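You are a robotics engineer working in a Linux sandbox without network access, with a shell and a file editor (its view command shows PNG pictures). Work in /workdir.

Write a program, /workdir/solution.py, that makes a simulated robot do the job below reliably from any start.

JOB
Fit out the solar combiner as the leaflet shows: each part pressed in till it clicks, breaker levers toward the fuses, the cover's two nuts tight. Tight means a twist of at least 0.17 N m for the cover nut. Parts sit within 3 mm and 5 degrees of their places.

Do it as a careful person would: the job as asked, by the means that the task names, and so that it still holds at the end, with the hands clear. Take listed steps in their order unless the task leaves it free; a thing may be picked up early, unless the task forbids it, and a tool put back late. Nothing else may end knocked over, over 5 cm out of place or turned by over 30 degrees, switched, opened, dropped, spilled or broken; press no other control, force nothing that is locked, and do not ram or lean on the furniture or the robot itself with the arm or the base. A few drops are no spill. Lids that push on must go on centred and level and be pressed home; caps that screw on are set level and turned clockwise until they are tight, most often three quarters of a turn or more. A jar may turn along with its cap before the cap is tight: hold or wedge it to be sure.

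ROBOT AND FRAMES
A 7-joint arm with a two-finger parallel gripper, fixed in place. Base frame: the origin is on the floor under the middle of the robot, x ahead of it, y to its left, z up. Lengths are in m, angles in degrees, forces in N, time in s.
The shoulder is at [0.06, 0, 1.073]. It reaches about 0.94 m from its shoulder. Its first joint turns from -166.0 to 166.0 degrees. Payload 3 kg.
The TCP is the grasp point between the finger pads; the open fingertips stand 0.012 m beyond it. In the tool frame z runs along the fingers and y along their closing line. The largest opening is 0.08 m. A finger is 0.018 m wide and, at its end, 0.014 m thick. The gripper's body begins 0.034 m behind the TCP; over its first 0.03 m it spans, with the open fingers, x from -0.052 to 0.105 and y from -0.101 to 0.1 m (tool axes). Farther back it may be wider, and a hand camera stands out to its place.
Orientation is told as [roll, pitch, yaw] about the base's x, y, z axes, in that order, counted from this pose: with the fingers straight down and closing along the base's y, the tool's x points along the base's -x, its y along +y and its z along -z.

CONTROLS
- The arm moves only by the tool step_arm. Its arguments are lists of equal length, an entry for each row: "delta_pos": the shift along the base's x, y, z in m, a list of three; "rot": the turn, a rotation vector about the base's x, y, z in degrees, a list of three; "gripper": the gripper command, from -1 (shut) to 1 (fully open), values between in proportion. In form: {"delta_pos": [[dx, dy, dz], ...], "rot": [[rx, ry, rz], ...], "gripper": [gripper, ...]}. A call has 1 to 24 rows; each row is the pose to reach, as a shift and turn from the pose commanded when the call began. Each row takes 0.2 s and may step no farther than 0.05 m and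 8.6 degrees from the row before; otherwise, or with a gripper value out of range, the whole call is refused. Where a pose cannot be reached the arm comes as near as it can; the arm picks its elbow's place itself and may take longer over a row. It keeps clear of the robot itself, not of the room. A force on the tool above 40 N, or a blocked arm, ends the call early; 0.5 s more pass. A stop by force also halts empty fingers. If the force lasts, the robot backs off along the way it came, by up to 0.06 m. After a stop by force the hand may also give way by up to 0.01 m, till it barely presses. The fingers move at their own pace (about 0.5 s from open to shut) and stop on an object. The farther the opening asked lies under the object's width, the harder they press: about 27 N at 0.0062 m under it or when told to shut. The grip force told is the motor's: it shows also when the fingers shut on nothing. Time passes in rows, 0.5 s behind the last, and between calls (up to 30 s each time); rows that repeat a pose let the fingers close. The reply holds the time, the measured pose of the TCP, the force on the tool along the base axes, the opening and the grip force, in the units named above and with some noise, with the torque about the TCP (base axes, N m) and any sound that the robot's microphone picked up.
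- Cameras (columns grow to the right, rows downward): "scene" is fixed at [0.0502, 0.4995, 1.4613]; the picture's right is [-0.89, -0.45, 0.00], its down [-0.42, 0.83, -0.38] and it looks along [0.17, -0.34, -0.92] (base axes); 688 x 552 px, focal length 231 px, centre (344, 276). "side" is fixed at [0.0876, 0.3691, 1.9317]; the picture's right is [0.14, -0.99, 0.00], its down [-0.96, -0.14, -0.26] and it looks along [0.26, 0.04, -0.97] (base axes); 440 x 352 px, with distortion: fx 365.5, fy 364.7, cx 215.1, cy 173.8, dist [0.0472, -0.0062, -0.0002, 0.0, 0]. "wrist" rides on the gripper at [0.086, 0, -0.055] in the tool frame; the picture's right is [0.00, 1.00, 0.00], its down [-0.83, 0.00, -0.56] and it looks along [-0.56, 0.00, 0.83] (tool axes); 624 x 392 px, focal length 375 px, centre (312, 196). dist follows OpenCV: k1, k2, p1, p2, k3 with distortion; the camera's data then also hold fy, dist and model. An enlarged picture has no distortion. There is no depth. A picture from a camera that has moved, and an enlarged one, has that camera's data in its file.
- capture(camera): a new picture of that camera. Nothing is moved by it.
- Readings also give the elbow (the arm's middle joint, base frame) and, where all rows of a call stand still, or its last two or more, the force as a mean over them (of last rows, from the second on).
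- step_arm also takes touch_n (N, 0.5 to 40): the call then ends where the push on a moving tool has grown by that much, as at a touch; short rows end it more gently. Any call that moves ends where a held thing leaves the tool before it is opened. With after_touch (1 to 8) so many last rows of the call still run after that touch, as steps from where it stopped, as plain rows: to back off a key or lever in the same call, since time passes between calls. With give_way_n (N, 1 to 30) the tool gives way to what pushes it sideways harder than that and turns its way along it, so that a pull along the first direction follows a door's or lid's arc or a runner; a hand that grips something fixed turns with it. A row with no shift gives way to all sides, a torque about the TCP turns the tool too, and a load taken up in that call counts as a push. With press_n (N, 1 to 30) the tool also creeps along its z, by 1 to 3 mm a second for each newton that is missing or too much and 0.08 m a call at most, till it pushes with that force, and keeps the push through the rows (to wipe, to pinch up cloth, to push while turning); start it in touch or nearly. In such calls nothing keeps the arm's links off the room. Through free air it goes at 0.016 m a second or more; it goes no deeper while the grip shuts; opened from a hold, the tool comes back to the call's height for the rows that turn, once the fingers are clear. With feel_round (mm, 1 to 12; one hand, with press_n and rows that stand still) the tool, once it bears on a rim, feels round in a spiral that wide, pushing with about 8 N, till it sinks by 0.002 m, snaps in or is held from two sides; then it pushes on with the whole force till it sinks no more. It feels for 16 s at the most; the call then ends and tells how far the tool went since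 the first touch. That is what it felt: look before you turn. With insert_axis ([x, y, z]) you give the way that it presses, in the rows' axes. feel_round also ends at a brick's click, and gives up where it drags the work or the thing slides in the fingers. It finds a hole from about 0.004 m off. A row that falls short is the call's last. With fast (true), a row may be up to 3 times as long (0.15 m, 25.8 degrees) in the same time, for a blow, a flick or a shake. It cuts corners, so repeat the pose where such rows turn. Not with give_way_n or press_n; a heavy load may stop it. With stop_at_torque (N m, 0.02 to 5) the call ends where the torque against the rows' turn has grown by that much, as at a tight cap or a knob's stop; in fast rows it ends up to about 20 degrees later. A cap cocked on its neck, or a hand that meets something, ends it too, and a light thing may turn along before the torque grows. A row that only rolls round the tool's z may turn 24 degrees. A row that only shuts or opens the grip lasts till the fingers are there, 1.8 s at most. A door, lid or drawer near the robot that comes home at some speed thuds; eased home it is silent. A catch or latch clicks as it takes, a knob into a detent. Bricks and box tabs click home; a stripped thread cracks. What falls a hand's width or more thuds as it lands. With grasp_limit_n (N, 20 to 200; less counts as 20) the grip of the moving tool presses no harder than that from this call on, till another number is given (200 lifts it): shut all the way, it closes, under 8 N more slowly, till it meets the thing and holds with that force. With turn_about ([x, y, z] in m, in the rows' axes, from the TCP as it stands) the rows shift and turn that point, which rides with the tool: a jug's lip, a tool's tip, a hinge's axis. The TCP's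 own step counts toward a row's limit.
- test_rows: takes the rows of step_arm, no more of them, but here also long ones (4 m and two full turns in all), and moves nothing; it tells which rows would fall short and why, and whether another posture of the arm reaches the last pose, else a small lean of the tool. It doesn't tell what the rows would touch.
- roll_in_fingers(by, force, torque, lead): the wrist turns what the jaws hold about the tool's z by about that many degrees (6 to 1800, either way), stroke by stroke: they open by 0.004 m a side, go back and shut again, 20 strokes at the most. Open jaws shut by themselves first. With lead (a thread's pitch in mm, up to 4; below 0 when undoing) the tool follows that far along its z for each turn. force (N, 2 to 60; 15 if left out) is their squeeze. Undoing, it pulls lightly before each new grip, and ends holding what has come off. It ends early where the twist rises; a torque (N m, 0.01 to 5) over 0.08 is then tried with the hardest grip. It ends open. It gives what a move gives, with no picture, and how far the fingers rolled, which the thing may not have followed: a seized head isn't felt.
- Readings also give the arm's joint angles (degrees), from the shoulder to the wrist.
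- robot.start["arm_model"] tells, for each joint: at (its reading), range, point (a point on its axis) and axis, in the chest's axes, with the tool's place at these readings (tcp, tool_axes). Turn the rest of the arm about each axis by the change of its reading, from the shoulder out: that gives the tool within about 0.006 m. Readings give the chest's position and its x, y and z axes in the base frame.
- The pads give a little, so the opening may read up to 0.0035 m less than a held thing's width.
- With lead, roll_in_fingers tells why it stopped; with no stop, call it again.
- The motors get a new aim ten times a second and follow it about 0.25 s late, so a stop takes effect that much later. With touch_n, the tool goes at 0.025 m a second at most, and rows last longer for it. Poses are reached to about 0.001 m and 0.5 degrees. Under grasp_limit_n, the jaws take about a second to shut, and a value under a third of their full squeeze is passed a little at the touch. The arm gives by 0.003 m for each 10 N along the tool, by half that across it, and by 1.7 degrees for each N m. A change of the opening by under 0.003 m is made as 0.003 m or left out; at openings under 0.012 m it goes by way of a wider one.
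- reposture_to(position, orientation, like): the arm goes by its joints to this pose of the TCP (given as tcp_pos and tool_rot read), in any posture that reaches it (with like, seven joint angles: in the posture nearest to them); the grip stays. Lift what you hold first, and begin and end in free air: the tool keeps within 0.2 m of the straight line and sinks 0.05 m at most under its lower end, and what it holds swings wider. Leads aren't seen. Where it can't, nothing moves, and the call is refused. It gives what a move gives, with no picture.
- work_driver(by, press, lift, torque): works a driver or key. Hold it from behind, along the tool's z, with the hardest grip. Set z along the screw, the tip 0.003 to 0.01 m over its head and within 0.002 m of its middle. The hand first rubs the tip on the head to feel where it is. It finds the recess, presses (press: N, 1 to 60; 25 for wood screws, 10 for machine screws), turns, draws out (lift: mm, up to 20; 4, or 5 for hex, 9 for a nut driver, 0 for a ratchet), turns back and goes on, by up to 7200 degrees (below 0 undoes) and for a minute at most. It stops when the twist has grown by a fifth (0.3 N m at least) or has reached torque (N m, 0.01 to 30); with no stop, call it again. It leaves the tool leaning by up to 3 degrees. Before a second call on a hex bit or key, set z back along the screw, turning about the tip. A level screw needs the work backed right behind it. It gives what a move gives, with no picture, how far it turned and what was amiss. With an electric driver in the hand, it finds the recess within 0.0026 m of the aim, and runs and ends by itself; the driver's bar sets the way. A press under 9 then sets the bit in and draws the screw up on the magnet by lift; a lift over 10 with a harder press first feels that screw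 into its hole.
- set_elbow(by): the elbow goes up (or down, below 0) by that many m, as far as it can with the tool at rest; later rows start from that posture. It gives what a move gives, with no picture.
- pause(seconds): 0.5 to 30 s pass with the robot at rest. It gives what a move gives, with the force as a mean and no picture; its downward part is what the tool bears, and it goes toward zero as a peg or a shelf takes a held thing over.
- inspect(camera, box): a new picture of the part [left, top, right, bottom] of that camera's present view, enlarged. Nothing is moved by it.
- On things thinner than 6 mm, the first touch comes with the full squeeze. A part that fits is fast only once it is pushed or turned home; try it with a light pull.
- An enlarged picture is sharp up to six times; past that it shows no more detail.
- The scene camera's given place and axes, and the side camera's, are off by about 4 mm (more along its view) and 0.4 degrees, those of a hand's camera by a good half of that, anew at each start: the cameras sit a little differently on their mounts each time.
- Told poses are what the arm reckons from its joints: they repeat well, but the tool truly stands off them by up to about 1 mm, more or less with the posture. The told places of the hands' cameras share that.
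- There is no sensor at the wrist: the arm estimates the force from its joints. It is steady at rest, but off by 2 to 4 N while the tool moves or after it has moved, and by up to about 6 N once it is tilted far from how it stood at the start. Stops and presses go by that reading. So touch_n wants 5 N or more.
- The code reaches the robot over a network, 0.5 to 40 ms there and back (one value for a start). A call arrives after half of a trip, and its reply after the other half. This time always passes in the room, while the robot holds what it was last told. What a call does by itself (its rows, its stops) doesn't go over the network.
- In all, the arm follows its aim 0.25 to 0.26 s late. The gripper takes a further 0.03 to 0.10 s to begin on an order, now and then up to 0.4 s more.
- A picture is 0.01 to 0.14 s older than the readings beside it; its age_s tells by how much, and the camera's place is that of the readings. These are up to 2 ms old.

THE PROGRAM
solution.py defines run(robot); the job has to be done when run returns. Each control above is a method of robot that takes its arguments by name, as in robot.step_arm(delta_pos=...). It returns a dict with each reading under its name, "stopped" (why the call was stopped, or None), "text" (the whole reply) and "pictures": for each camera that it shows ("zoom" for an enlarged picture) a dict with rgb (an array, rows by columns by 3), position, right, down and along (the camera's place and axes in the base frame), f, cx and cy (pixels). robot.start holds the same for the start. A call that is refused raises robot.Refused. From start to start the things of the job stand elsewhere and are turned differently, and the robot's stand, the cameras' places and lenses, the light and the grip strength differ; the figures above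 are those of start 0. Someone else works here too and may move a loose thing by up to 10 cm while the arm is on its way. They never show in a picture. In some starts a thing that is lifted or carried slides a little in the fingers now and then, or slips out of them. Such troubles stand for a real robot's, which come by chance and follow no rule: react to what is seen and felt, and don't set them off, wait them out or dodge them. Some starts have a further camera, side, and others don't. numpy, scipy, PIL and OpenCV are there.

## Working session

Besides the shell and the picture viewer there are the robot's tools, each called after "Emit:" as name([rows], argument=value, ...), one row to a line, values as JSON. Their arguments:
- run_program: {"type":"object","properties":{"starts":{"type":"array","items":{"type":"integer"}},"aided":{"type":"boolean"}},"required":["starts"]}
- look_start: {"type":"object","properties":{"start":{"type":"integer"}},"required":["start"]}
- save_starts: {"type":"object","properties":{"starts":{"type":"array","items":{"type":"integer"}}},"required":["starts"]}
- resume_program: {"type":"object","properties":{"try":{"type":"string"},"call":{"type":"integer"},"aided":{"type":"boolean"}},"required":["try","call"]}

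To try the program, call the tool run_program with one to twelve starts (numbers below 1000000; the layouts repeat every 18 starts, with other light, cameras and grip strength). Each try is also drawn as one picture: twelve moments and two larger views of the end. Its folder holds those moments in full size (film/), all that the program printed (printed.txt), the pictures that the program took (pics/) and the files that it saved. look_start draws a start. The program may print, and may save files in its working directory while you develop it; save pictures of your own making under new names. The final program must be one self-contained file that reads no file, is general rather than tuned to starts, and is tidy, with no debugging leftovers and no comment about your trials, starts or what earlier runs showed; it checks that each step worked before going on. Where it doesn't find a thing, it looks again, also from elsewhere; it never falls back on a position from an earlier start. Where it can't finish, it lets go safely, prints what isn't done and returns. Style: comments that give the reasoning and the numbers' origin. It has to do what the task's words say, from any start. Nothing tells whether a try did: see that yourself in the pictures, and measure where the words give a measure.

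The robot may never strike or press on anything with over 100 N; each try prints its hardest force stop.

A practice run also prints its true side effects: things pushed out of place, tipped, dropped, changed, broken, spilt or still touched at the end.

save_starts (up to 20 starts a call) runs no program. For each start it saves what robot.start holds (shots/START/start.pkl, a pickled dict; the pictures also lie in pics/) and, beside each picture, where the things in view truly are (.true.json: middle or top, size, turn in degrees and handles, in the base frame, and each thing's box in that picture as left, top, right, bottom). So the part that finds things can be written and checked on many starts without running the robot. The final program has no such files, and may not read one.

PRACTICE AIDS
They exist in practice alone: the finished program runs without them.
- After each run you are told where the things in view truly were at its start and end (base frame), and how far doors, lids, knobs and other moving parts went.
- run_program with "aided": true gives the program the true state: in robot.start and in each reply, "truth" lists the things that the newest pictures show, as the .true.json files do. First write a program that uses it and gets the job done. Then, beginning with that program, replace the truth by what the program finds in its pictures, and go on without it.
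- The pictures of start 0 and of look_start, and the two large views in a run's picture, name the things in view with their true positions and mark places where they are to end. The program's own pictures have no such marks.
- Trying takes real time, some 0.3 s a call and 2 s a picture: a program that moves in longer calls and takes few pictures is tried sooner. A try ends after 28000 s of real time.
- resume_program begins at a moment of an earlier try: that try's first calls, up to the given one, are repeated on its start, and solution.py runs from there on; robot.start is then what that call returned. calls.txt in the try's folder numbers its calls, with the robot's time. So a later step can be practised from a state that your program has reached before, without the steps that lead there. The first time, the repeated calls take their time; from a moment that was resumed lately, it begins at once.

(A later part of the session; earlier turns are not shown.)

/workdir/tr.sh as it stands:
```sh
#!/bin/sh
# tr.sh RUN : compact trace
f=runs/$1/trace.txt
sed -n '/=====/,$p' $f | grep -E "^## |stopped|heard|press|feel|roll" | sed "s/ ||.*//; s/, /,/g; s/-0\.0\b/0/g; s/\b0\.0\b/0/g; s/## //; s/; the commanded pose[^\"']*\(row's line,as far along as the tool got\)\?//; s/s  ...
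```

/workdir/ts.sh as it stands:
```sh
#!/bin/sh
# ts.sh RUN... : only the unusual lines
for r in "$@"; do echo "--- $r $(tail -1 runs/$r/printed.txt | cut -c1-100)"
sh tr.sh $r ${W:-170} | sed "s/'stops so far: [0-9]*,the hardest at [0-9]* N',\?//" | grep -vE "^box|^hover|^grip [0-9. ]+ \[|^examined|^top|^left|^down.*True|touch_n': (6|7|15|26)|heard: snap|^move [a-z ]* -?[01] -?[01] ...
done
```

Emit:
run_program(starts=[0,1,2,3,5,6,7,8,10,11,12,13], aided=true)

```text
start 0: the program ran to its end; ended at 1133 s after 510 calls; force stops 0; side effects: none; picture: runs/017_start0/film.png
truly, at the start (base frame, m): clear cover middle [0.718, 0.274, 0.787], turned -38.0 degrees; blue string fuse middle [0.072, 0.58, 0.755], turned -35.0 degrees; yellow string fuse middle [0.105, 0.557, 0.755], turned -35.0 degrees; yellow string fuse middle [0.171, 0.511, 0.755], turned -35.0 degrees; blue string fuse middle [0.138, 0.534, 0.755], turned -35.0 degrees; fuse guard middle [0.32, 0.74, 0.766], turned -67.0 degrees; red surge plug middle [0.183, 0.636, 0.749], turned 110.0 degrees; circuit breaker middle [0.51, 0.239, 0.777], turned -34.0 degrees; green surge plug middle [0.474, 0.635, 0.749], turned 36.0 degrees; circuit breaker middle [0.561, 0.146, 0.777], turned -44.0 degrees; red surge plug middle [0.037, 0.753, 0.749], turned 72.0 degrees; circuit breaker middle [0.649, 0.09, 0.777], turned -37.0 degrees; comb bar middle [0.539, 0.555, 0.746], turned 95.0 degrees; cover nut middle [0.238, 0.675, 0.752], turned -97.0 degrees; cover nut middle [0.601, 0.498, 0.752], turned -116.0 degrees
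truly, at the end (base frame, m): clear cover middle [0.428, 0.435, 0.814], turned 135.0 degrees; blue string fuse middle [0.357, 0.432, 0.767], turned -45.0 degrees; yellow string fuse middle [0.403, 0.387, 0.767], turned -45.0 degrees; yellow string fuse middle [0.38, 0.41, 0.767], turned -45.0 degrees; blue string fuse middle [0.425, 0.364, 0.767], turned -45.0 degrees; fuse guard middle [0.391, 0.398, 0.772], turned -45.0 degrees; red surge plug middle [0.409, 0.511, 0.783], turned -45.0 degrees; circuit breaker middle [0.503, 0.416, 0.793], turned -45.0 degrees; green surge plug middle [0.425, 0.495, 0.783], turned -45.0 degrees; circuit breaker middle [0.488, 0.431, 0.793], turned -45.0 degrees; red surge plug middle [0.439, 0.48, 0.783], turned -45.0 degrees; circuit breaker middle [0.473, 0.446, 0.793], turned -45.0 degrees; comb bar middle [0.51, 0.453, 0.813], turned -45.0 degrees; cover nut middle [0.501, 0.362, 0.852], turned -22.0 degrees; cover nut middle [0.355, 0.508, 0.852], turned 171.0 degrees; leaflet middle [0.624, 0.722, 0.873], turned -42.0 degrees
done 707

start 1: the program ran to its end; ended at 1064 s after 497 calls; force stops 0; side effects: none; picture: runs/017_start1/film.png
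truly, at the start (base frame, m): clear cover middle [0.682, 0.246, 0.787], turned -50.0 degrees; blue string fuse middle [0.046, 0.644, 0.755], turned -47.0 degrees; yellow string fuse middle [0.073, 0.615, 0.755], turned -47.0 degrees; yellow string fuse middle [0.128, 0.556, 0.755], turned -47.0 degrees; blue string fuse middle [0.101, 0.585, 0.755], turned -47.0 degrees; fuse guard middle [0.143, 0.804, 0.766], turned -147.0 degrees; red surge plug middle [0.237, 0.59, 0.749], turned 156.0 degrees; circuit breaker middle [0.475, 0.218, 0.777], turned -70.0 degrees; green surge plug middle [0.385, 0.649, 0.749], turned -79.0 degrees; circuit breaker middle [0.488, 0.121, 0.777], turned -20.0 degrees; red surge plug middle [0.178, 0.391, 0.749], turned -163.0 degrees; circuit breaker middle [0.567, 0.102, 0.777], turned -57.0 degrees; comb bar middle [0.507, 0.532, 0.746], turned 78.0 degrees; cover nut middle [0.382, 0.745, 0.752], turned 136.0 degrees; cover nut middle [0.355, 0.226, 0.752], turned 127.0 degrees
truly, at the end (base frame, m): clear cover middle [0.392, 0.4, 0.814], turned 135.0 degrees; blue string fuse middle [0.322, 0.397, 0.767], turned -45.0 degrees; yellow string fuse middle [0.345, 0.375, 0.767], turned -45.0 degrees; yellow string fuse middle [0.367, 0.352, 0.767], turned 135.0 degrees; blue string fuse middle [0.39, 0.329, 0.767], turned 135.0 degrees; fuse guard middle [0.356, 0.363, 0.772], turned 135.0 degrees; red surge plug middle [0.373, 0.475, 0.783], turned -45.0 degrees; circuit breaker middle [0.453, 0.396, 0.793], turned -45.0 degrees; green surge plug middle [0.389, 0.46, 0.783], turned -45.0 degrees; circuit breaker middle [0.468, 0.38, 0.793], turned -45.0 degrees; red surge plug middle [0.404, 0.445, 0.783], turned -45.0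 degrees; circuit breaker middle [0.438, 0.411, 0.793], turned -45.0 degrees; comb bar middle [0.475, 0.418, 0.813], turned -45.0 degrees; cover nut middle [0.465, 0.327, 0.852], turned -176.0 degrees; cover nut middle [0.32, 0.472, 0.852], turned 173.0 degrees; leaflet middle [0.671, 0.615, 0.873], turned -45.0 degrees
done 705

start 2: the program ran to its end; ended at 1120 s after 517 calls; force stops 0; side effects: none; picture: runs/017_start2/film.png
truly, at the start (base frame, m): clear cover middle [0.776, 0.247, 0.787], turned 54.0 degrees; blue string fuse middle [0.067, 0.618, 0.755], turned -43.0 degrees; yellow string fuse middle [0.097, 0.591, 0.755], turned -43.0 degrees; yellow string fuse middle [0.155, 0.536, 0.755], turned -43.0 degrees; blue string fuse middle [0.126, 0.564, 0.755], turned -43.0 degrees; fuse guard middle [0.223, 0.688, 0.766], turned 9.0 degrees; red surge plug middle [0.332, 0.605, 0.749], turned -54.0 degrees; circuit breaker middle [0.497, 0.25, 0.777], turned -77.0 degrees; green surge plug middle [0.417, 0.661, 0.749], turned -25.0 degrees; circuit breaker middle [0.509, 0.172, 0.777], turned -42.0 degrees; red surge plug middle [0.549, 0.521, 0.749], turned -168.0 degrees; circuit breaker middle [0.576, 0.1, 0.777], turned -57.0 degrees; comb bar middle [0.206, 0.415, 0.746], turned -147.0 degrees; cover nut middle [0.334, 0.27, 0.752], turned -36.0 degrees; cover nut middle [0.137, 0.453, 0.752], turned -150.0 degrees; fuse board middle [0.13, 0.559, 0.749], turned -43.0 degrees
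truly, at the end (base frame, m): clear cover middle [0.428, 0.436, 0.814], turned 135.0 degrees; blue string fuse middle [0.425, 0.365, 0.767], turned -45.0 degrees; yellow string fuse middle [0.38, 0.41, 0.767], turned 135.0 degrees; yellow string fuse middle [0.403, 0.387, 0.767], turned -45.0 degrees; blue string fuse middle [0.357, 0.432, 0.767], turned -45.0 degrees; fuse guard middle [0.391, 0.398, 0.772], turned -45.0 degrees; red surge plug middle [0.409, 0.51, 0.783], turned 135.0 degrees; circuit breaker middle [0.488, 0.431, 0.793], turned -45.0 degrees; green surge plug middle [0.425, 0.495, 0.783], turned 135.0 degrees; circuit breaker middle [0.503, 0.416, 0.793], turned -45.0 degrees; red surge plug middle [0.439, 0.48, 0.783], turned 135.0 degrees; circuit breaker middle [0.473, 0.446, 0.793], turned -45.0 degrees; comb bar middle [0.51, 0.453, 0.813], turned 135.0 degrees; cover nut middle [0.501, 0.362, 0.852], turned 40.0 degrees; cover nut middle [0.355, 0.508, 0.852], turned -43.0 degrees; leaflet middle [0.659, 0.64, 0.873], turned -42.0 degrees
done 658

start 3: the program ran to its end; ended at 999 s after 532 calls; force stops 1, the hardest at 40 N; side effects: none; picture: runs/017_start3/film.png
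truly, at the start (base frame, m): clear cover middle [0.763, 0.25, 0.787], turned -33.0 degrees; blue string fuse middle [0.051, 0.639, 0.755], turned -32.0 degrees; yellow string fuse middle [0.085, 0.618, 0.755], turned -32.0 degrees; yellow string fuse middle [0.152, 0.575, 0.755], turned -32.0 degrees; blue string fuse middle [0.119, 0.597, 0.755], turned -32.0 degrees; fuse guard middle [0.256, 0.633, 0.766], turned 126.0 degrees; red surge plug middle [0.197, 0.431, 0.749], turned -110.0 degrees; circuit breaker middle [0.45, 0.204, 0.777], turned -52.0 degrees; green surge plug middle [0.487, 0.629, 0.749], turned 1.0 degrees; circuit breaker middle [0.489, 0.183, 0.777], turned -46.0 degrees; red surge plug middle [0.381, 0.615, 0.749], turned 114.0 degrees; circuit breaker middle [0.573, 0.077, 0.777], turned -38.0 degrees; comb bar middle [0.333, 0.328, 0.746], turned 4.0 degrees; cover nut middle [0.108, 0.477, 0.752], turned -88.0 degrees; cover nut middle [0.498, 0.53, 0.752], turned 17.0 degrees; fuse board middle [0.124, 0.593, 0.749], turned -32.0 degrees
truly, at the end (base frame, m): clear cover middle [0.428, 0.435, 0.814], turned 135.0 degrees; yellow string fuse middle [0.38, 0.41, 0.767], turned 135.0 degrees; yellow string fuse middle [0.403, 0.387, 0.767], turned -45.0 degrees; blue string fuse middle [0.358, 0.432, 0.767], turned -45.0 degrees; fuse guard middle [0.391, 0.398, 0.772], turned -45.0 degrees; red surge plug middle [0.439, 0.48, 0.783], turned 135.0 degrees; circuit breaker middle [0.503, 0.416, 0.793], turned -45.0 degrees; green surge plug middle [0.424, 0.495, 0.783], turned -45.0 degrees; circuit breaker middle [0.488, 0.431, 0.793], turned -45.0 degrees; red surge plug middle [0.409, 0.51, 0.783], turned -45.0 degrees; circuit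 breaker middle [0.473, 0.446, 0.793], turned -45.0 degrees; comb bar middle [0.51, 0.453, 0.813], turned -45.0 degrees; cover nut middle [0.355, 0.508, 0.852], turned -42.0 degrees; cover nut middle [0.498, 0.53, 0.752], turned 17.0 degrees
END 14 Trouble('the hand stopped 25 mm and 0 degrees short')

start 5: the program ran to its end; ended at 1045 s after 541 calls; force stops 2, the hardest at 40 N; side effects: none; picture: runs/017_start5/film.png
truly, at the start (base frame, m): clear cover middle [0.701, -0.367, 0.787], turned 85.0 degrees; blue string fuse middle [0.504, 0.379, 0.755], turned -99.0 degrees; yellow string fuse middle [0.498, 0.339, 0.755], turned -99.0 degrees; yellow string fuse middle [0.486, 0.26, 0.755], turned -99.0 degrees; blue string fuse middle [0.492, 0.3, 0.755], turned -99.0 degrees; fuse guard middle [0.742, 0.366, 0.766], turned 20.0 degrees; red surge plug middle [0.659, 0.17, 0.749], turned -80.0 degrees; circuit breaker middle [0.455, -0.201, 0.777], turned -62.0 degrees; green surge plug middle [0.711, 0.258, 0.749], turned -37.0 degrees; circuit breaker middle [0.51, -0.28, 0.777], turned -73.0 degrees; red surge plug middle [0.726, 0.059, 0.749], turned 60.0 degrees; circuit breaker middle [0.412, -0.341, 0.777], turned -85.0 degrees; comb bar middle [0.386, 0.202, 0.746], turned -66.0 degrees; cover nut middle [0.619, 0.234, 0.752], turned 28.0 degrees; cover nut middle [0.601, 0.436, 0.752], turned -123.0 degrees; fuse board middle [0.491, 0.294, 0.749], turned -99.0 degrees
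truly, at the end (base frame, m): clear cover middle [0.56, 0.005, 0.814], turned -90.0 degrees; blue string fuse middle [0.508, -0.043, 0.767], turned 90.0 degrees; yellow string fuse middle [0.508, 0.021, 0.767], turned 90.0 degrees; yellow string fuse middle [0.509, -0.011, 0.767], turned -90.0 degrees; blue string fuse middle [0.508, 0.053, 0.767], turned 90.0 degrees; fuse guard middle [0.508, 0.005, 0.772], turned -90.0 degrees; red surge plug middle [0.6, 0.029, 0.783], turned 90.0 degrees; circuit breaker middle [0.6, -0.062, 0.793], turned -90.0 degrees; green surge plug middle [0.6, 0.05, 0.783], turned 90.0 degrees; circuit breaker middle [0.6, -0.041, 0.793], turned -90.0 degrees; red surge plug middle [0.6, 0.072, 0.783], turned 90.0 degrees; circuit breaker middle [0.6, -0.019, 0.793], turned -89.0 degrees; comb bar middle [0.631, -0.041, 0.813], turned -90.0 degrees; cover nut middle [0.619, 0.234, 0.752], turned 28.0 degrees; cover nut middle [0.56, 0.108, 0.852], turned -98.0 degrees; fuse board middle [0.492, 0.297, 0.749], turned -99.0 degrees
END 13 Trouble('the part slipped out of the fingers')

start 6: the program ran to its end; ended at 1062 s after 505 calls; force stops 0; side effects: none; picture: runs/017_start6/film.png
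truly, at the start (base frame, m): clear cover middle [0.626, -0.377, 0.787], turned -101.0 degrees; blue string fuse middle [0.447, 0.314, 0.755], turned -89.0 degrees; yellow string fuse middle [0.448, 0.274, 0.755], turned -89.0 degrees; yellow string fuse middle [0.45, 0.194, 0.755], turned -89.0 degrees; blue string fuse middle [0.449, 0.234, 0.755], turned -89.0 degrees; fuse guard middle [0.578, 0.235, 0.766], turned 161.0 degrees; red surge plug middle [0.609, 0.485, 0.749], turned -163.0 degrees; circuit breaker middle [0.432, -0.258, 0.777], turned -54.0 degrees; green surge plug middle [0.625, 0.395, 0.749], turned 97.0 degrees; circuit breaker middle [0.436, -0.32, 0.777], turned -101.0 degrees; red surge plug middle [0.718, 0.043, 0.749], turned 168.0 degrees; circuit breaker middle [0.421, -0.406, 0.777], turned -67.0 degrees; comb bar middle [0.526, 0.119, 0.748], turned -56.0 degrees; cover nut middle [0.391, -0.008, 0.752], turned -142.0 degrees; cover nut middle [0.474, 0.389, 0.752], turned -19.0 degrees
truly, at the end (base frame, m): clear cover middle [0.56, -0.045, 0.814], turned 90.0 degrees; blue string fuse middle [0.509, -0.093, 0.767], turned -90.0 degrees; yellow string fuse middle [0.509, -0.029, 0.767], turned -90.0 degrees; yellow string fuse middle [0.508, -0.061, 0.767], turned -90.0 degrees; blue string fuse middle [0.508, 0.003, 0.767], turned -90.0 degrees; fuse guard middle [0.508, -0.045, 0.772], turned 90.0 degrees; red surge plug middle [0.6, 0.021, 0.783], turned 90.0 degrees; circuit breaker middle [0.6, -0.112, 0.793], turned -90.0 degrees; green surge plug middle [0.6, 0.0, 0.783], turned 90.0 degrees; circuit breaker middle [0.6, -0.09, 0.793], turned -90.0 degrees; red surge plug middle [0.6, -0.022, 0.783], turned -90.0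 degrees; circuit breaker middle [0.6, -0.069, 0.793], turned -90.0 degrees; comb bar middle [0.631, -0.09, 0.813], turned -90.0 degrees; cover nut middle [0.56, -0.148, 0.852], turned -168.0 degrees; cover nut middle [0.56, 0.058, 0.852], turned -43.0 degrees; leaflet middle [0.907, -0.072, 0.873], turned -94.0 degrees
done 716

start 7: the program ran to its end; ended at 1009 s after 484 calls; force stops 0; side effects: none; picture: runs/017_start7/film.png
truly, at the start (base frame, m): clear cover middle [0.63, 0.235, 0.787], turned -39.0 degrees; blue string fuse middle [0.015, 0.556, 0.755], turned -35.0 degrees; yellow string fuse middle [0.048, 0.533, 0.755], turned -35.0 degrees; yellow string fuse middle [0.114, 0.488, 0.755], turned -35.0 degrees; blue string fuse middle [0.081, 0.51, 0.755], turned -35.0 degrees; fuse guard middle [0.244, 0.718, 0.766], turned -45.0 degrees; red surge plug middle [0.399, 0.775, 0.749], turned 11.0 degrees; circuit breaker middle [0.401, 0.221, 0.777], turned -69.0 degrees; green surge plug middle [0.038, 0.702, 0.749], turned -102.0 degrees; circuit breaker middle [0.483, 0.117, 0.777], turned -44.0 degrees; red surge plug middle [0.436, 0.592, 0.749], turned 72.0 degrees; circuit breaker middle [0.515, 0.061, 0.777], turned -22.0 degrees; comb bar middle [0.138, 0.597, 0.746], turned -148.0 degrees; cover nut middle [0.252, 0.315, 0.752], turned -30.0 degrees; cover nut middle [0.079, 0.638, 0.752], turned -176.0 degrees; fuse board middle [0.086, 0.507, 0.749], turned -35.0 degrees
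truly, at the end (base frame, m): clear cover middle [0.357, 0.435, 0.814], turned 135.0 degrees; blue string fuse middle [0.354, 0.364, 0.767], turned -45.0 degrees; yellow string fuse middle [0.309, 0.41, 0.767], turned -45.0 degrees; yellow string fuse middle [0.332, 0.387, 0.767], turned -45.0 degrees; blue string fuse middle [0.287, 0.432, 0.767], turned -45.0 degrees; fuse guard middle [0.32, 0.398, 0.772], turned -45.0 degrees; red surge plug middle [0.339, 0.509, 0.783], turned -45.0 degrees; circuit breaker middle [0.418, 0.431, 0.793], turned -45.0 degrees; green surge plug middle [0.354, 0.495, 0.783], turned -45.0 degrees; circuit breaker middle [0.433, 0.416, 0.793], turned -45.0 degrees; red surge plug middle [0.368, 0.48, 0.783], turned 135.0 degrees; circuit breaker middle [0.402, 0.446, 0.793], turned -45.0 degrees; comb bar middle [0.439, 0.453, 0.813], turned -45.0 degrees; cover nut middle [0.284, 0.508, 0.852], turned 54.0 degrees; cover nut middle [0.43, 0.362, 0.852], turned -155.0 degrees; leaflet middle [0.676, 0.592, 0.873], turned -47.0 degrees
done 642

start 8: the program ran to its end; ended at 1254 s after 531 calls; force stops 2, the hardest at 40 N; side effects: comb nut0 is still touched; picture: runs/017_start8/film.png
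truly, at the start (base frame, m): clear cover middle [0.644, 0.236, 0.787], turned -31.0 degrees; blue string fuse middle [0.008, 0.592, 0.755], turned -44.0 degrees; yellow string fuse middle [0.037, 0.564, 0.755], turned -44.0 degrees; yellow string fuse middle [0.094, 0.508, 0.755], turned -44.0 degrees; blue string fuse middle [0.065, 0.536, 0.755], turned -44.0 degrees; fuse guard middle [0.092, 0.821, 0.766], turned 111.0 degrees; red surge plug middle [0.245, 0.759, 0.749], turned 71.0 degrees; circuit breaker middle [0.402, 0.173, 0.777], turned -57.0 degrees; green surge plug middle [-0.069, 0.709, 0.749], turned -5.0 degrees; circuit breaker middle [0.485, 0.122, 0.777], turned -41.0 degrees; red surge plug middle [0.406, 0.595, 0.749], turned -64.0 degrees; circuit breaker middle [0.524, 0.059, 0.777], turned -49.0 degrees; comb bar middle [0.192, 0.665, 0.746], turned -106.0 degrees; cover nut middle [0.285, 0.639, 0.752], turned -5.0 degrees; cover nut middle [0.076, 0.707, 0.752], turned -36.0 degrees; leaflet middle [0.528, 0.686, 0.873], turned -46.0 degrees
truly, at the end (base frame, m): clear cover middle [0.357, 0.435, 0.814], turned 135.0 degrees; blue string fuse middle [0.355, 0.365, 0.767], turned 135.0 degrees; yellow string fuse middle [0.309, 0.41, 0.767], turned 135.0 degrees; yellow string fuse middle [0.332, 0.387, 0.767], turned 135.0 degrees; blue string fuse middle [0.287, 0.432, 0.767], turned 135.0 degrees; fuse guard middle [0.32, 0.398, 0.772], turned 135.0 degrees; red surge plug middle [0.369, 0.48, 0.783], turned -45.0 degrees; circuit breaker middle [0.433, 0.416, 0.793], turned -45.0 degrees; green surge plug middle [0.353, 0.495, 0.783], turned 135.0 degrees; circuit breaker middle [0.418, 0.431, 0.793], turned -44.0 degrees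; red surge plug middle [0.338, 0.511, 0.783], turned -45.0 degrees; circuit breaker middle [0.402, 0.446, 0.793], turned -45.0 degrees; comb bar middle [0.439, 0.453, 0.813], turned -45.0 degrees; cover nut middle [0.43, 0.362, 0.852], turned 158.0 degrees; cover nut middle [0.284, 0.508, 0.852], turned 134.0 degrees; leaflet middle [0.528, 0.686, 0.873], turned -46.0 degrees
END 14 Trouble('the hand stopped 12 mm and 1 degrees short')

start 10: the program ran to its end; ended at 1170 s after 572 calls; force stops 0; side effects: none; picture: runs/017_start10/film.png
truly, at the start (base frame, m): clear cover middle [0.799, 0.334, 0.787], turned 46.0 degrees; blue string fuse middle [0.157, 0.66, 0.755], turned -58.0 degrees; yellow string fuse middle [0.178, 0.626, 0.755], turned -58.0 degrees; yellow string fuse middle [0.22, 0.558, 0.755], turned -58.0 degrees; blue string fuse middle [0.199, 0.592, 0.755], turned -58.0 degrees; fuse guard middle [0.361, 0.764, 0.766], turned 148.0 degrees; red surge plug middle [0.339, 0.645, 0.749], turned -91.0 degrees; circuit breaker middle [0.479, 0.243, 0.777], turned -83.0 degrees; green surge plug middle [0.023, 0.716, 0.749], turned -82.0 degrees; circuit breaker middle [0.561, 0.214, 0.777], turned -67.0 degrees; red surge plug middle [0.093, 0.831, 0.749], turned 110.0 degrees; circuit breaker middle [0.647, 0.169, 0.777], turned -57.0 degrees; comb bar middle [0.565, 0.571, 0.746], turned 128.0 degrees; cover nut middle [0.664, 0.496, 0.752], turned -105.0 degrees; cover nut middle [0.307, 0.389, 0.752], turned 119.0 degrees
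truly, at the end (base frame, m): clear cover middle [0.464, 0.471, 0.814], turned 135.0 degrees; blue string fuse middle [0.461, 0.4, 0.767], turned -45.0 degrees; yellow string fuse middle [0.415, 0.445, 0.767], turned -45.0 degrees; yellow string fuse middle [0.438, 0.423, 0.767], turned -45.0 degrees; blue string fuse middle [0.393, 0.468, 0.767], turned -45.0 degrees; fuse guard middle [0.426, 0.433, 0.772], turned 135.0 degrees; red surge plug middle [0.475, 0.515, 0.783], turned 135.0 degrees; circuit breaker middle [0.539, 0.451, 0.793], turned -45.0 degrees; green surge plug middle [0.459, 0.531, 0.783], turned 135.0 degrees; circuit breaker middle [0.524, 0.466, 0.793], turned -45.0 degrees; red surge plug middle [0.444, 0.546, 0.783], turned -45.0 degrees; circuit breaker middle [0.508, 0.482, 0.793], turned -45.0 degrees; comb bar middle [0.546, 0.488, 0.813], turned 136.0 degrees; cover nut middle [0.39, 0.543, 0.852], turned -150.0 degrees; cover nut middle [0.536, 0.397, 0.852], turned -135.0 degrees; leaflet middle [0.65, 0.746, 0.873], turned -45.0 degrees
done 768

start 11: the program ran to its end; ended at 497 s after 328 calls; force stops 0; side effects: none; picture: runs/017_start11/film.png
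truly, at the start (base frame, m): clear cover middle [0.676, -0.212, 0.787], turned 77.0 degrees; blue string fuse middle [0.549, 0.483, 0.755], turned -87.0 degrees; yellow string fuse middle [0.551, 0.443, 0.755], turned -87.0 degrees; yellow string fuse middle [0.556, 0.364, 0.755], turned -87.0 degrees; blue string fuse middle [0.553, 0.403, 0.755], turned -87.0 degrees; fuse guard middle [0.799, 0.414, 0.766], turned -133.0 degrees; red surge plug middle [0.458, 0.532, 0.749], turned 139.0 degrees; circuit breaker middle [0.452, -0.072, 0.777], turned -90.0 degrees; green surge plug middle [0.644, 0.584, 0.749], turned -102.0 degrees; circuit breaker middle [0.472, -0.189, 0.777], turned -89.0 degrees; red surge plug middle [0.665, 0.329, 0.749], turned -179.0 degrees; circuit breaker middle [0.479, -0.234, 0.777], turned -83.0 degrees; comb bar middle [0.749, 0.279, 0.746], turned 11.0 degrees; cover nut middle [0.451, 0.459, 0.752], turned 170.0 degrees; cover nut middle [0.481, 0.402, 0.752], turned -77.0 degrees; fuse board middle [0.554, 0.397, 0.749], turned -87.0 degrees
truly, at the end (base frame, m): clear cover middle [0.676, -0.212, 0.787], turned 77.0 degrees; blue string fuse middle [0.549, 0.483, 0.755], turned -87.0 degrees; yellow string fuse middle [0.551, 0.443, 0.755], turned -87.0 degrees; yellow string fuse middle [0.556, 0.364, 0.755], turned -87.0 degrees; blue string fuse middle [0.553, 0.403, 0.755], turned -87.0 degrees; fuse guard middle [0.799, 0.414, 0.766], turned -133.0 degrees; red surge plug middle [0.65, 0.172, 0.783], turned -90.0 degrees; circuit breaker middle [0.65, 0.038, 0.793], turned -90.0 degrees; green surge plug middle [0.65, 0.15, 0.783], turned -90.0 degrees; circuit breaker middle [0.65, 0.06, 0.793], turned -90.0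 degrees; red surge plug middle [0.65, 0.129, 0.783], turned 90.0 degrees; circuit breaker middle [0.65, 0.081, 0.793], turned -90.0 degrees; comb bar middle [0.681, 0.06, 0.813], turned -90.0 degrees; cover nut middle [0.451, 0.459, 0.752], turned 170.0 degrees; cover nut middle [0.481, 0.402, 0.752], turned -77.0 degrees; fuse board middle [0.554, 0.397, 0.749], turned -87.0 degrees
END 7 Trouble('the hand stopped 19 mm and 0 degrees short')

start 12: the program ran to its end; ended at 788 s after 343 calls; force stops 0; side effects: none; picture: runs/017_start12/film.png
truly, at the start (base frame, m): clear cover middle [0.593, 0.437, 0.787], turned 49.0 degrees; blue string fuse middle [0.02, 0.772, 0.755], turned -45.0 degrees; yellow string fuse middle [0.049, 0.743, 0.755], turned -45.0 degrees; yellow string fuse middle [0.105, 0.687, 0.755], turned -45.0 degrees; blue string fuse middle [0.077, 0.715, 0.755], turned -45.0 degrees; fuse guard middle [0.198, 0.852, 0.766], turned 141.0 degrees; red surge plug middle [0.259, 0.752, 0.749], turned -136.0 degrees; circuit breaker middle [0.355, 0.371, 0.777], turned -57.0 degrees; green surge plug middle [-0.007, 0.681, 0.749], turned -135.0 degrees; circuit breaker middle [0.398, 0.338, 0.777], turned -27.0 degrees; red surge plug middle [-0.081, 0.731, 0.749], turned -135.0 degrees; circuit breaker middle [0.519, 0.249, 0.777], turned -46.0 degrees; comb bar middle [0.193, 0.448, 0.746], turned -87.0 degrees; cover nut middle [0.098, 0.806, 0.752], turned 141.0 degrees; cover nut middle [0.405, 0.749, 0.752], turned 131.0 degrees
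truly, at the end (base frame, m): clear cover middle [0.513, 0.3, 0.787], turned 129.0 degrees; blue string fuse middle [0.02, 0.772, 0.755], turned -45.0 degrees; yellow string fuse middle [0.049, 0.743, 0.755], turned -45.0 degrees; yellow string fuse middle [0.153, 0.534, 0.747], turned -45.0 degrees; blue string fuse middle [0.077, 0.715, 0.755], turned -45.0 degrees; fuse guard middle [0.198, 0.852, 0.766], turned 141.0 degrees; red surge plug middle [0.338, 0.652, 0.783], turned -45.0 degrees; circuit breaker middle [0.433, 0.557, 0.793], turned -45.0 degrees; green surge plug middle [0.354, 0.636, 0.783], turned 135.0 degrees; circuit breaker middle [0.418, 0.572, 0.793], turned -45.0 degrees; red surge plug middle [0.369, 0.621, 0.783], turned -45.0 degrees; circuit breaker middle [0.402, 0.588, 0.793], turned -45.0 degrees; comb bar middle [0.193, 0.448, 0.746], turned -87.0 degrees; cover nut middle [0.098, 0.806, 0.752], turned 141.0 degrees; cover nut middle [0.405, 0.749, 0.752], turned 131.0 degrees; fuse board middle [0.081, 0.711, 0.749], turned -45.0 degrees
END 6 Trouble('the comb bar cannot be reached')

start 13: the program ran to its end; ended at 1319 s after 674 calls; force stops 0; side effects: none; picture: runs/017_start13/film.png
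truly, at the start (base frame, m): clear cover middle [0.739, 0.308, 0.787], turned -138.0 degrees; blue string fuse middle [0.141, 0.649, 0.755], turned -33.0 degrees; yellow string fuse middle [0.175, 0.627, 0.755], turned -33.0 degrees; yellow string fuse middle [0.242, 0.584, 0.755], turned -33.0 degrees; blue string fuse middle [0.208, 0.606, 0.755], turned -33.0 degrees; fuse guard middle [0.469, 0.674, 0.766], turned -136.0 degrees; red surge plug middle [0.374, 0.707, 0.749], turned 117.0 degrees; circuit breaker middle [0.526, 0.22, 0.777], turned -26.0 degrees; green surge plug middle [0.296, 0.664, 0.749], turned 131.0 degrees; circuit breaker middle [0.571, 0.193, 0.777], turned -41.0 degrees; red surge plug middle [0.293, 0.443, 0.749], turned 143.0 degrees; circuit breaker middle [0.759, 0.112, 0.777], turned -40.0 degrees; comb bar middle [0.216, 0.76, 0.746], turned 87.0 degrees; cover nut middle [0.582, 0.622, 0.752], turned -173.0 degrees; cover nut middle [0.432, 0.292, 0.752], turned 82.0 degrees; fuse board middle [0.213, 0.602, 0.749], turned -33.0 degrees
truly, at the end (base frame, m): clear cover middle [0.499, 0.435, 0.814], turned -45.0 degrees; blue string fuse middle [0.428, 0.433, 0.767], turned -45.0 degrees; yellow string fuse middle [0.451, 0.41, 0.767], turned -45.0 degrees; yellow string fuse middle [0.473, 0.387, 0.767], turned -45.0 degrees; blue string fuse middle [0.496, 0.365, 0.767], turned -45.0 degrees; fuse guard middle [0.462, 0.398, 0.772], turned 135.0 degrees; red surge plug middle [0.479, 0.51, 0.783], turned 135.0 degrees; circuit breaker middle [0.544, 0.446, 0.793], turned -45.0 degrees; green surge plug middle [0.495, 0.495, 0.783], turned 135.0 degrees; circuit breaker middle [0.559, 0.431, 0.793], turned -45.0 degrees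; red surge plug middle [0.51, 0.48, 0.783], turned 136.0 degrees; circuit breaker middle [0.574, 0.416, 0.793], turned -45.0 degrees; comb bar middle [0.581, 0.453, 0.813], turned 136.0 degrees; cover nut middle [0.583, 0.681, 0.752], turned -174.0 degrees; cover nut middle [0.426, 0.508, 0.852], turned 134.0 degrees; fuse board middle [0.213, 0.603, 0.749], turned -33.0 degrees
END 14 Trouble('the cover nut does not come to lie as needed')
```

```bash
cd /workdir; for s in 3 5; do W=230 sh ts.sh 017_start$s | grep -v "two views" | sed -n '/^13 cover nut/,$p' | head -24; done
```

```text
13 cover nut 643: down [-0.4,0.2,5.0][0.4,-0.2,0.1] False
[484] t840.8 roll_in_fingers  {'by': 1080,'force': 15,'torque': 0.25,'lead': 1.0} z0.8636 F[2.1,1.0,0.3] w0.0332 g0.0 ['fingers rolled: 1080.0','strokes: 7']
[485] t900.2 roll_in_fingers  {'by': 1080,'force': 15,'torque': 0.25,'lead': 1.0} z0.8614 F[1.7,1.2,-1.6] w0.0341 g0.1 ['fingers rolled: 960.0','strokes: 6']
[486] t923.7 roll_in_fingers  {'by': 1080,'force': 15,'torque': 0.25,'lead': 1.0} z0.8613 F[1.6,0,0.1] w0.0339 g0.1 ['fingers rolled: 135.0','strokes: 3','stopped: the twist at the wrist rose 
[487] t934.8 roll_in_fingers  {'by': 1080,'force': 15,'torque': 0.25,'lead': 1.0} z0.8614 F[2.5,0.4,-0.2] w0.0328 g0.0 ['fingers rolled: 2.0','strokes: 2','stopped: the twist at the wrist rose
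14 cover nut 691: NOPLAN cover nut
NOPLAN cover nut
NOPLAN cover nut
NOPLAN cover nut
TROUBLE there is no viewpoint within reach
TROUBLE there is no viewpoint within reach
TROUBLE there is no viewpoint within reach
TROUBLE there is no viewpoint within reach
TROUBLE the hand stopped 22 mm and 0 degrees short
TROUBLE the hand stopped 25 mm and 0 degrees short
TROUBLE the hand stopped 27 mm and 0 degrees short
TROUBLE the hand stopped 25 mm and 0 degrees short
END Traceback (most recent call last):
    raise Trouble(f'the hand stopped {distance / MM:.0f} mm and {angle:.0f} degrees short')
<run_path>.Trouble: the hand stopped 25 mm and 0 degrees short
13 cover nut 553: down [0.5,0.1,4.7][-0.3,0.1,0.1] False
[472] t779.5 roll_in_fingers  {'by': 1080,'force': 15,'torque': 0.25,'lead': 1.0} z0.8639 F[1.6,-0.6,-0.9] w0.0338 g0.0 ['fingers rolled: 1080.0','strokes: 7']
[473] t838.7 roll_in_fingers  {'by': 1080,'force': 15,'torque': 0.25,'lead': 1.0} z0.8627 F[1.2,-0.9,0] w0.0329 g0.0 ['fingers rolled: 970.0','strokes: 6']
[474] t860.6 roll_in_fingers  {'by': 1080,'force': 15,'torque': 0.25,'lead': 1.0} z0.8626 F[1.4,-0.5,0] w0.0329 g0.0 ['fingers rolled: 111.0','strokes: 3','stopped: the twist at the wrist rose to the torque asked for']
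[475] t891.4 roll_in_fingers  {'by': 1080,'force': 15,'torque': 0.25,'lead': 1.0} z0.8627 F[0.4,-0.1,-0.7] w0.0338 g0.1 ['fingers rolled: 114.0','strokes: 5','stopped: the twist at the wrist rose to the torque asked for']
[476] t926.0 roll_in_fingers  {'by': 1080,'force': 15,'torque': 0.25,'lead': 1.0} z0.8622 F[1.9,-1.4,0.2] w0.0335 g0.0 ['fingers rolled: 202.0','strokes: 5','stopped: the twist at the wrist rose to the torque asked for']
TROUBLE the nut does not get tight
LOST at [-102.0,-2.0,102.0]
HUNT cover nut (0.66,'[-103.0,0.5,99.4][2.6,-0.2,90.0]','T [0.2,-0.3,0.6] z 0.852 yaw -98.0')
move cover nut 2 0 22 True from [-103.0,1.0,111.0]
[492] t955.8  (4,[-0.1,0,25.0])  z0.8849 F[1.2,0.3,0.1] w0.0 g25.1 ['row 4: the held thing left the tool']
TROUBLE the part slipped out of the fingers
LOST at [-103.0,0,125.0]
HUNT cover nut (0.65,'[-102.5,0.7,99.0][1.4,-1.2,90.0]','T [-0.1,-0.5,0.9] z 0.852 yaw -98.0')
move cover nut -2 0 22 True from [-103.0,1.0,111.0]
[508] t985.9  (3,[0.1,0,25.0])  z0.8848 F[1.4,-0.8,-0.3] w0.0 g23.9 ['row 3: the held thing left the tool']
TROUBLE the part slipped out of the fingers
LOST at [-102.0,-1.0,125.0]
HUNT cover nut (0.66,'[-102.8,0.4,99.4][1.6,-0.6,90.0]','T [0.1,-0.2,0.5] z 0.852 yaw -98.0')
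[523] t1014.3  (3,[0,0.1,25.0])  z0.8639 F[1.5,-0.8,-0.5] w0.0205 g34.0 ['row 3: the force on the tool passed its limit at 40 N (the readings are from after the stop)']
TROUBLE row 3: the force on the tool passed its limit at 40 N (the readings are from after the stop)
[524] t1015.5  (2,[0,0,20.0])  z0.8843 F[2.4,-1.1,-0.5] w0.0 g25.9 ['row 2: the held thing left the tool']
TROUBLE the part slipped out of the fingers
LOST at [-102.0,-1.0,124.0]
```

```bash
cd /workdir && sed -n '/===== 12/,/===== 13/p' runs/017_start3/trace.txt | grep "^##" | cut -c1-150; sed -n '/===== 14/,$p' runs/017_start3/trace.txt | sed 's/ M\[[^]]*\]//; s/, /,/g' | cut -c1-290 | head -60 | grep -v capture
```

```text
## ===== 12 clear cover 628
## examined clear cover [(0.65, 'true-est [0.0, -0.2, -0.0] z 0.787 yaw -33.0')]
## move clear cover -1 0 30 True from [367.0, 108.0, 84.0]
## hover (0.83, '[1.0, -2.0, 0.7][-1.6, -0.8, 0.2]', 'true-est [0.5, -0.8, -0.7] z 0.787 yaw -33.0')
## grip 0.72 0.72  [0.1, 0.0, -0.3][0.1, 0.4, -0.1] true-est [-0.3, -1.0, -0.4] z 0.812 yaw -33.0
## grip 0.81 0.81  [0.2, 0.1, -0.1][0.3, 0.2, -0.3] true-est [-0.0, -0.2, -0.2] z 0.847 yaw 135.0
## box 0.0 [0.0, 0.0, 0.0][0.0, 0.0, 0.0]
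## grip 0.8 0.8  [0.2, 0.1, 0.0][0.1, 0.1, -0.2] true-est [0.5, -0.0, -0.5] z 0.827 yaw 135.0
## box 0.0 [0.0, 0.0, 0.0][0.0, 0.0, 0.0]
## down [-0.3, 0.3, 0.6][0.0, 0.3, 0.2] False
## left true-est [0.4, 0.2, 0.3] z 0.814 yaw 135.0
## ===== 13 cover nut 643
## ===== 14 cover nut 691
[491] t939.6  (10,[147.6,29.6,10.6])  z0.9318 F[1.7,-0.8,0.7] w0.0801 g0.1 ['stops so far: 1,the hardest at 40 N'] || p[0.503,0.5371,0.9318] r[0.0,23.9,50.3] j[52,56,-2,50,2,98,0]
## examined cover nut [(0.48,'true-est [0.8,-0.1,0.1] z 0.752 yaw 17.0')]
## NOPLAN cover nut
[493] t943.7  (12,[17.6,-68.2,-11.7])  z0.9202 F[0.5,1.0,-0.6] w0.0801 g0.1 ['stops so far: 1,the hardest at 40 N'] || p[0.5212,0.4693,0.9202] r[0.0,0.2,110.7] j[40,29,6,102,-4,50,-63]
## examined cover nut [(0.48,'true-est [0.8,-0.1,0.1] z 0.752 yaw 17.0')]
## NOPLAN cover nut
[495] t947.3  (10,[-65.7,10.5,-0.1])  z0.9208 F[1.2,0.6,0.2] w0.0801 g0.1 ['stops so far: 1,the hardest at 40 N'] || p[0.4552,0.4794,0.9208] r[0.0,-0.3,50.4] j[52,23,-1,111,1,46,0]
## examined cover nut [(0.48,'true-est [0.8,-0.1,0.1] z 0.752 yaw 17.0')]
## NOPLAN cover nut
[497] t950.9  (10,[-22.8,62.1,-0.7])  z0.9192 F[2.5,2.2,0.6] w0.0801 g0.0 ['stops so far: 1,the hardest at 40 N'] || p[0.432,0.5418,0.9192] r[-0.1,-0.1,-9.4] j[65,29,-10,102,6,50,61]
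## examined cover nut [(0.48,'true-est [0.8,-0.1,0.1] z 0.752 yaw 17.0')]
## NOPLAN cover nut
[499] t956.6  (20,[56.5,1.1,7.1])  z0.9271 F[1.9,0.4,-0.6] w0.0801 g0.0 ['stops so far: 1,the hardest at 40 N'] || p[0.4884,0.5423,0.9271] r[-0.1,7.6,119.5] j[47,36,8,89,-13,60,-59]
[500] t959.7  (13,[36.7,-1.3,3.1])  z0.9297 F[0.7,1.4,-0.3] w0.0801 g0.1 ['stops so far: 1,the hardest at 40 N'] || p[0.5262,0.5411,0.9297] r[-0.1,12.0,-159.7] j[33,34,20,96,-25,43,-135]
## examined cover nut []
[502] t964.7  (20,[12.2,-268.8,163.5])  z1.0935 F[1.7,1.3,-0.6] w0.0801 g0.1 ['stops so far: 1,the hardest at 40 N'] || p[0.5374,0.2727,1.0935] r[0.1,22.5,71.9] j[34,10,1,100,-13,88,-34]
[503] t966.2  (5,[-11.8,-50.4,24.3])  z1.1178 F[1.7,0.5,-1.4] w0.0801 g0.0 ['stops so far: 1,the hardest at 40 N'] || p[0.5261,0.2221,1.1178] r[0.2,25.2,44.7] j[31,9,-3,98,-6,98,-16]
[505] t968.8  (10,[-240.4,241.0,-0.0])  z1.1177 F[3.2,-0.1,-0.5] w0.0801 g0.0 ['stops so far: 1,the hardest at 40 N'] || p[0.2853,0.4634,1.1177] r[0.0,25.0,45.1] j[48,8,14,99,5,97,17]
[507] t971.9  (12,[-262.9,217.4,-3.2])  z1.1143 F[0.7,0.1,-0.8] w0.0801 g0.0 ['stops so far: 1,the hardest at 40 N'] || p[0.0228,0.6809,1.1143] r[0.0,20.1,44.8] j[77,38,20,57,3,100,50]
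[509] t973.5  (5,[59.7,59.8,-26.4])  z1.0884 F[2.7,0.8,0.8] w0.0801 g0.1 ['stops so far: 1,the hardest at 40 N'] || p[0.0826,0.7409,1.0884] r[-0.1,4.8,44.8] j[79,44,15,51,-7,90,46]
[511] t976.5  (12,[307.3,-173.9,26.1])  z1.1138 F[1.0,0.5,-0.3] w0.0801 g0.2 ['stops so far: 1,the hardest at 40 N'] || p[0.3898,0.5666,1.1138] r[0.2,20.0,44.9] j[51,36,12,58,-1,106,17]
[513] t979.1  (10,[240.1,-240.4,0.7])  z1.1146 F[1.2,1.2,-0.8] w0.0801 g0.0 ['stops so far: 1,the hardest at 40 N'] || p[0.6296,0.3261,1.1146] r[-0.3,20.0,44.9] j[29,36,4,57,-7,106,-13]
## TROUBLE there is no viewpoint within reach
[515] t982.9  (1,[0.0,0.0,0.0])  z1.1146 F[1.3,1.1,-0.6] w0.0801 g0.0 ['stops so far: 1,the hardest at 40 N'] || p[0.6296,0.3262,1.1146] r[-0.4,20.0,44.9] j[29,36,4,57,-7,106,-13]
[516] t984.4  (5,[-11.4,-6.5,70.0])  z1.1849 F[2.1,1.2,-1.5] w0.0801 g0.1 ['stops so far: 1,the hardest at 40 N'] || p[0.6184,0.3199,1.1849] r[-0.4,19.9,44.8] j[30,38,4,43,-8,118,-14]
## TROUBLE there is no viewpoint within reach
[517] t985.2  (1,[0.0,0.0,0.0])  z1.1847 F[2.4,1.1,-1.2] w0.0801 g0.0 ['stops so far: 1,the hardest at 40 N'] || p[0.6182,0.32,1.1847] r[-0.4,20.0,44.8] j[30,38,4,43,-8,118,-14]
[518] t986.9  (6,[-33.5,-19.2,70.0])  z1.2545 F[2.4,0.8,-0.1] w0.0801 g0.0 ['stops so far: 1,the hardest at 40 N'] || p[0.5849,0.3008,1.2545] r[-0.4,19.9,44.9] j[30,34,4,38,-8,126,-15]
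## TROUBLE there is no viewpoint within reach
[519] t987.7  (1,[0.0,0.0,0.0])  z1.2544 F[2.4,0.8,0.2] w0.0801 g0.1 ['stops so far: 1,the hardest at 40 N'] || p[0.5848,0.3008,1.2544] r[-0.4,20.0,44.9] j[30,35,4,38,-8,126,-15]
[520] t989.5  (6,[-47.2,-27.1,70.0])  z1.3251 F[2.4,2.2,-0.4] w0.0801 g0.1 ['stops so far: 1,the hardest at 40 N'] || p[0.5379,0.2731,1.3251] r[-0.4,19.9,44.8] j[30,28,4,38,-8,134,-15]
## TROUBLE there is no viewpoint within reach
[521] t990.2  (1,[0.0,0.0,0.0])  z1.3247 F[2.5,2.2,-0.3] w0.0801 g0.0 ['stops so far: 1,the hardest at 40 N'] || p[0.5377,0.2735,1.3247] r[-0.4,20.0,44.9] j[30,28,4,38,-8,134,-15]
[522] t991.5  (5,[0.0,0.0,70.0])  z1.3311 F[1.0,0.9,0.4] w0.0801 g0.1 ['out of reach,approached as far as the arm can: row 1 (row 1: the arm is stretched; short by 0.008 m and 0.0 degrees)','stops so far: 1,the hardest at 40 N'] || p[0.5363,0.2729,1.3311] r[-0.4,20.0,44.9] j[32,33,2,28,-8,
[523] t992.2  (4,[1.4,0.6,63.6])  z1.3307 F[1.6,1.1,0.4] w0.0801 g0.2 ['out of reach,approached as far as the arm can: row 1 (row 1: the arm is stretched; short by 0.021 m and 0.0 degrees)','stops so far: 1,the hardest at 40 N'] || p[0.5364,0.273,1.3307] r[-0.4,20.1,44.9] j[32,33,2,28,-8,1
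## TROUBLE the hand stopped 22 mm and 0 degrees short
[524] t992.9  (1,[0.0,0.0,0.0])  z1.3307 F[1.5,1.0,0.7] w0.0801 g0.1 ['stops so far: 1,the hardest at 40 N'] || p[0.5364,0.273,1.3307] r[-0.4,20.0,44.9] j[32,33,2,28,-8,139,-16]
[525] t993.7  (5,[0.0,0.0,70.0])  z1.3321 F[0.9,-0.3,1.1] w0.0801 g0.0 ['out of reach,approached as far as the arm can: row 1 (row 1: the arm is stretched; short by 0.013 m and 0.0 degrees)','stops so far: 1,the hardest at 40 N'] || p[0.5357,0.2722,1.3321] r[-0.3,20.0,44.9] j[31,32,2,29,-8
[526] t994.5  (4,[0.7,0.8,68.6])  z1.3335 F[-0.6,-0.9,0.9] w0.0801 g0.0 ['out of reach,approached as far as the arm can: row 1 (row 1: the arm is stretched; short by 0.025 m and 0.0 degrees)','stops so far: 1,the hardest at 40 N'] || p[0.5348,0.272,1.3335] r[-0.4,20.0,44.9] j[32,33,2,26,-8
## TROUBLE the hand stopped 25 mm and 0 degrees short
[527] t995.2  (1,[0.0,0.0,0.0])  z1.3336 F[-0.5,-1.0,0.8] w0.0801 g0.1 ['stops so far: 1,the hardest at 40 N'] || p[0.5347,0.272,1.3336] r[-0.4,20.0,44.9] j[32,33,2,26,-8,140,-17]
[528] t996.0  (5,[0.0,0.0,70.0])  z1.3346 F[0.3,-0.9,0.4] w0.0801 g0.1 ['out of reach,approached as far as the arm can: row 1 (row 1: the arm is stretched; short by 0.013 m and 0.0 degrees)','stops so far: 1,the hardest at 40 N'] || p[0.5339,0.2716,1.3346] r[-0.4,19.9,44.8] j[32,33,2,26,-8
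[529] t996.7  (4,[0.8,0.4,69.0])  z1.3347 F[0.4,-1.2,0.3] w0.0801 g0.1 ['out of reach,approached as far as the arm can: row 1 (row 1: the arm is stretched; short by 0.026 m and 0.0 degrees)','stops so far: 1,the hardest at 40 N'] || p[0.5338,0.2715,1.3347] r[-0.4,19.9,44.9] j[32,33,2,26,-8
## TROUBLE the hand stopped 27 mm and 0 degrees short
[530] t997.5  (1,[0.0,0.0,0.0])  z1.3346 F[0.2,-1.1,0.2] w0.0801 g0.0 ['stops so far: 1,the hardest at 40 N'] || p[0.5338,0.2715,1.3346] r[-0.4,19.9,44.9] j[32,33,2,26,-8,140,-17]
[531] t998.2  (5,[0.0,0.0,70.0])  z1.3361 F[1.5,-0.7,-0.1] w0.0801 g0.0 ['out of reach,approached as far as the arm can: row 1 (row 1: the arm is stretched; short by 0.013 m and 0.0 degrees)','stops so far: 1,the hardest at 40 N'] || p[0.5328,0.2706,1.3361] r[-0.4,20.0,44.9] j[32,33,2,26,-
[532] t999.0  (4,[1.0,0.9,68.5])  z1.3373 F[2.2,-0.4,0.3] w0.0801 g0.0 ['out of reach,approached as far as the arm can: row 1 (row 1: the arm is stretched; short by 0.026 m and 0.0 degrees)','stops so far: 1,the hardest at 40 N'] || p[0.5324,0.2704,1.3373] r[-0.4,19.9,44.9] j[32,33,2,26,-8
## TROUBLE the hand stopped 25 mm and 0 degrees short
```

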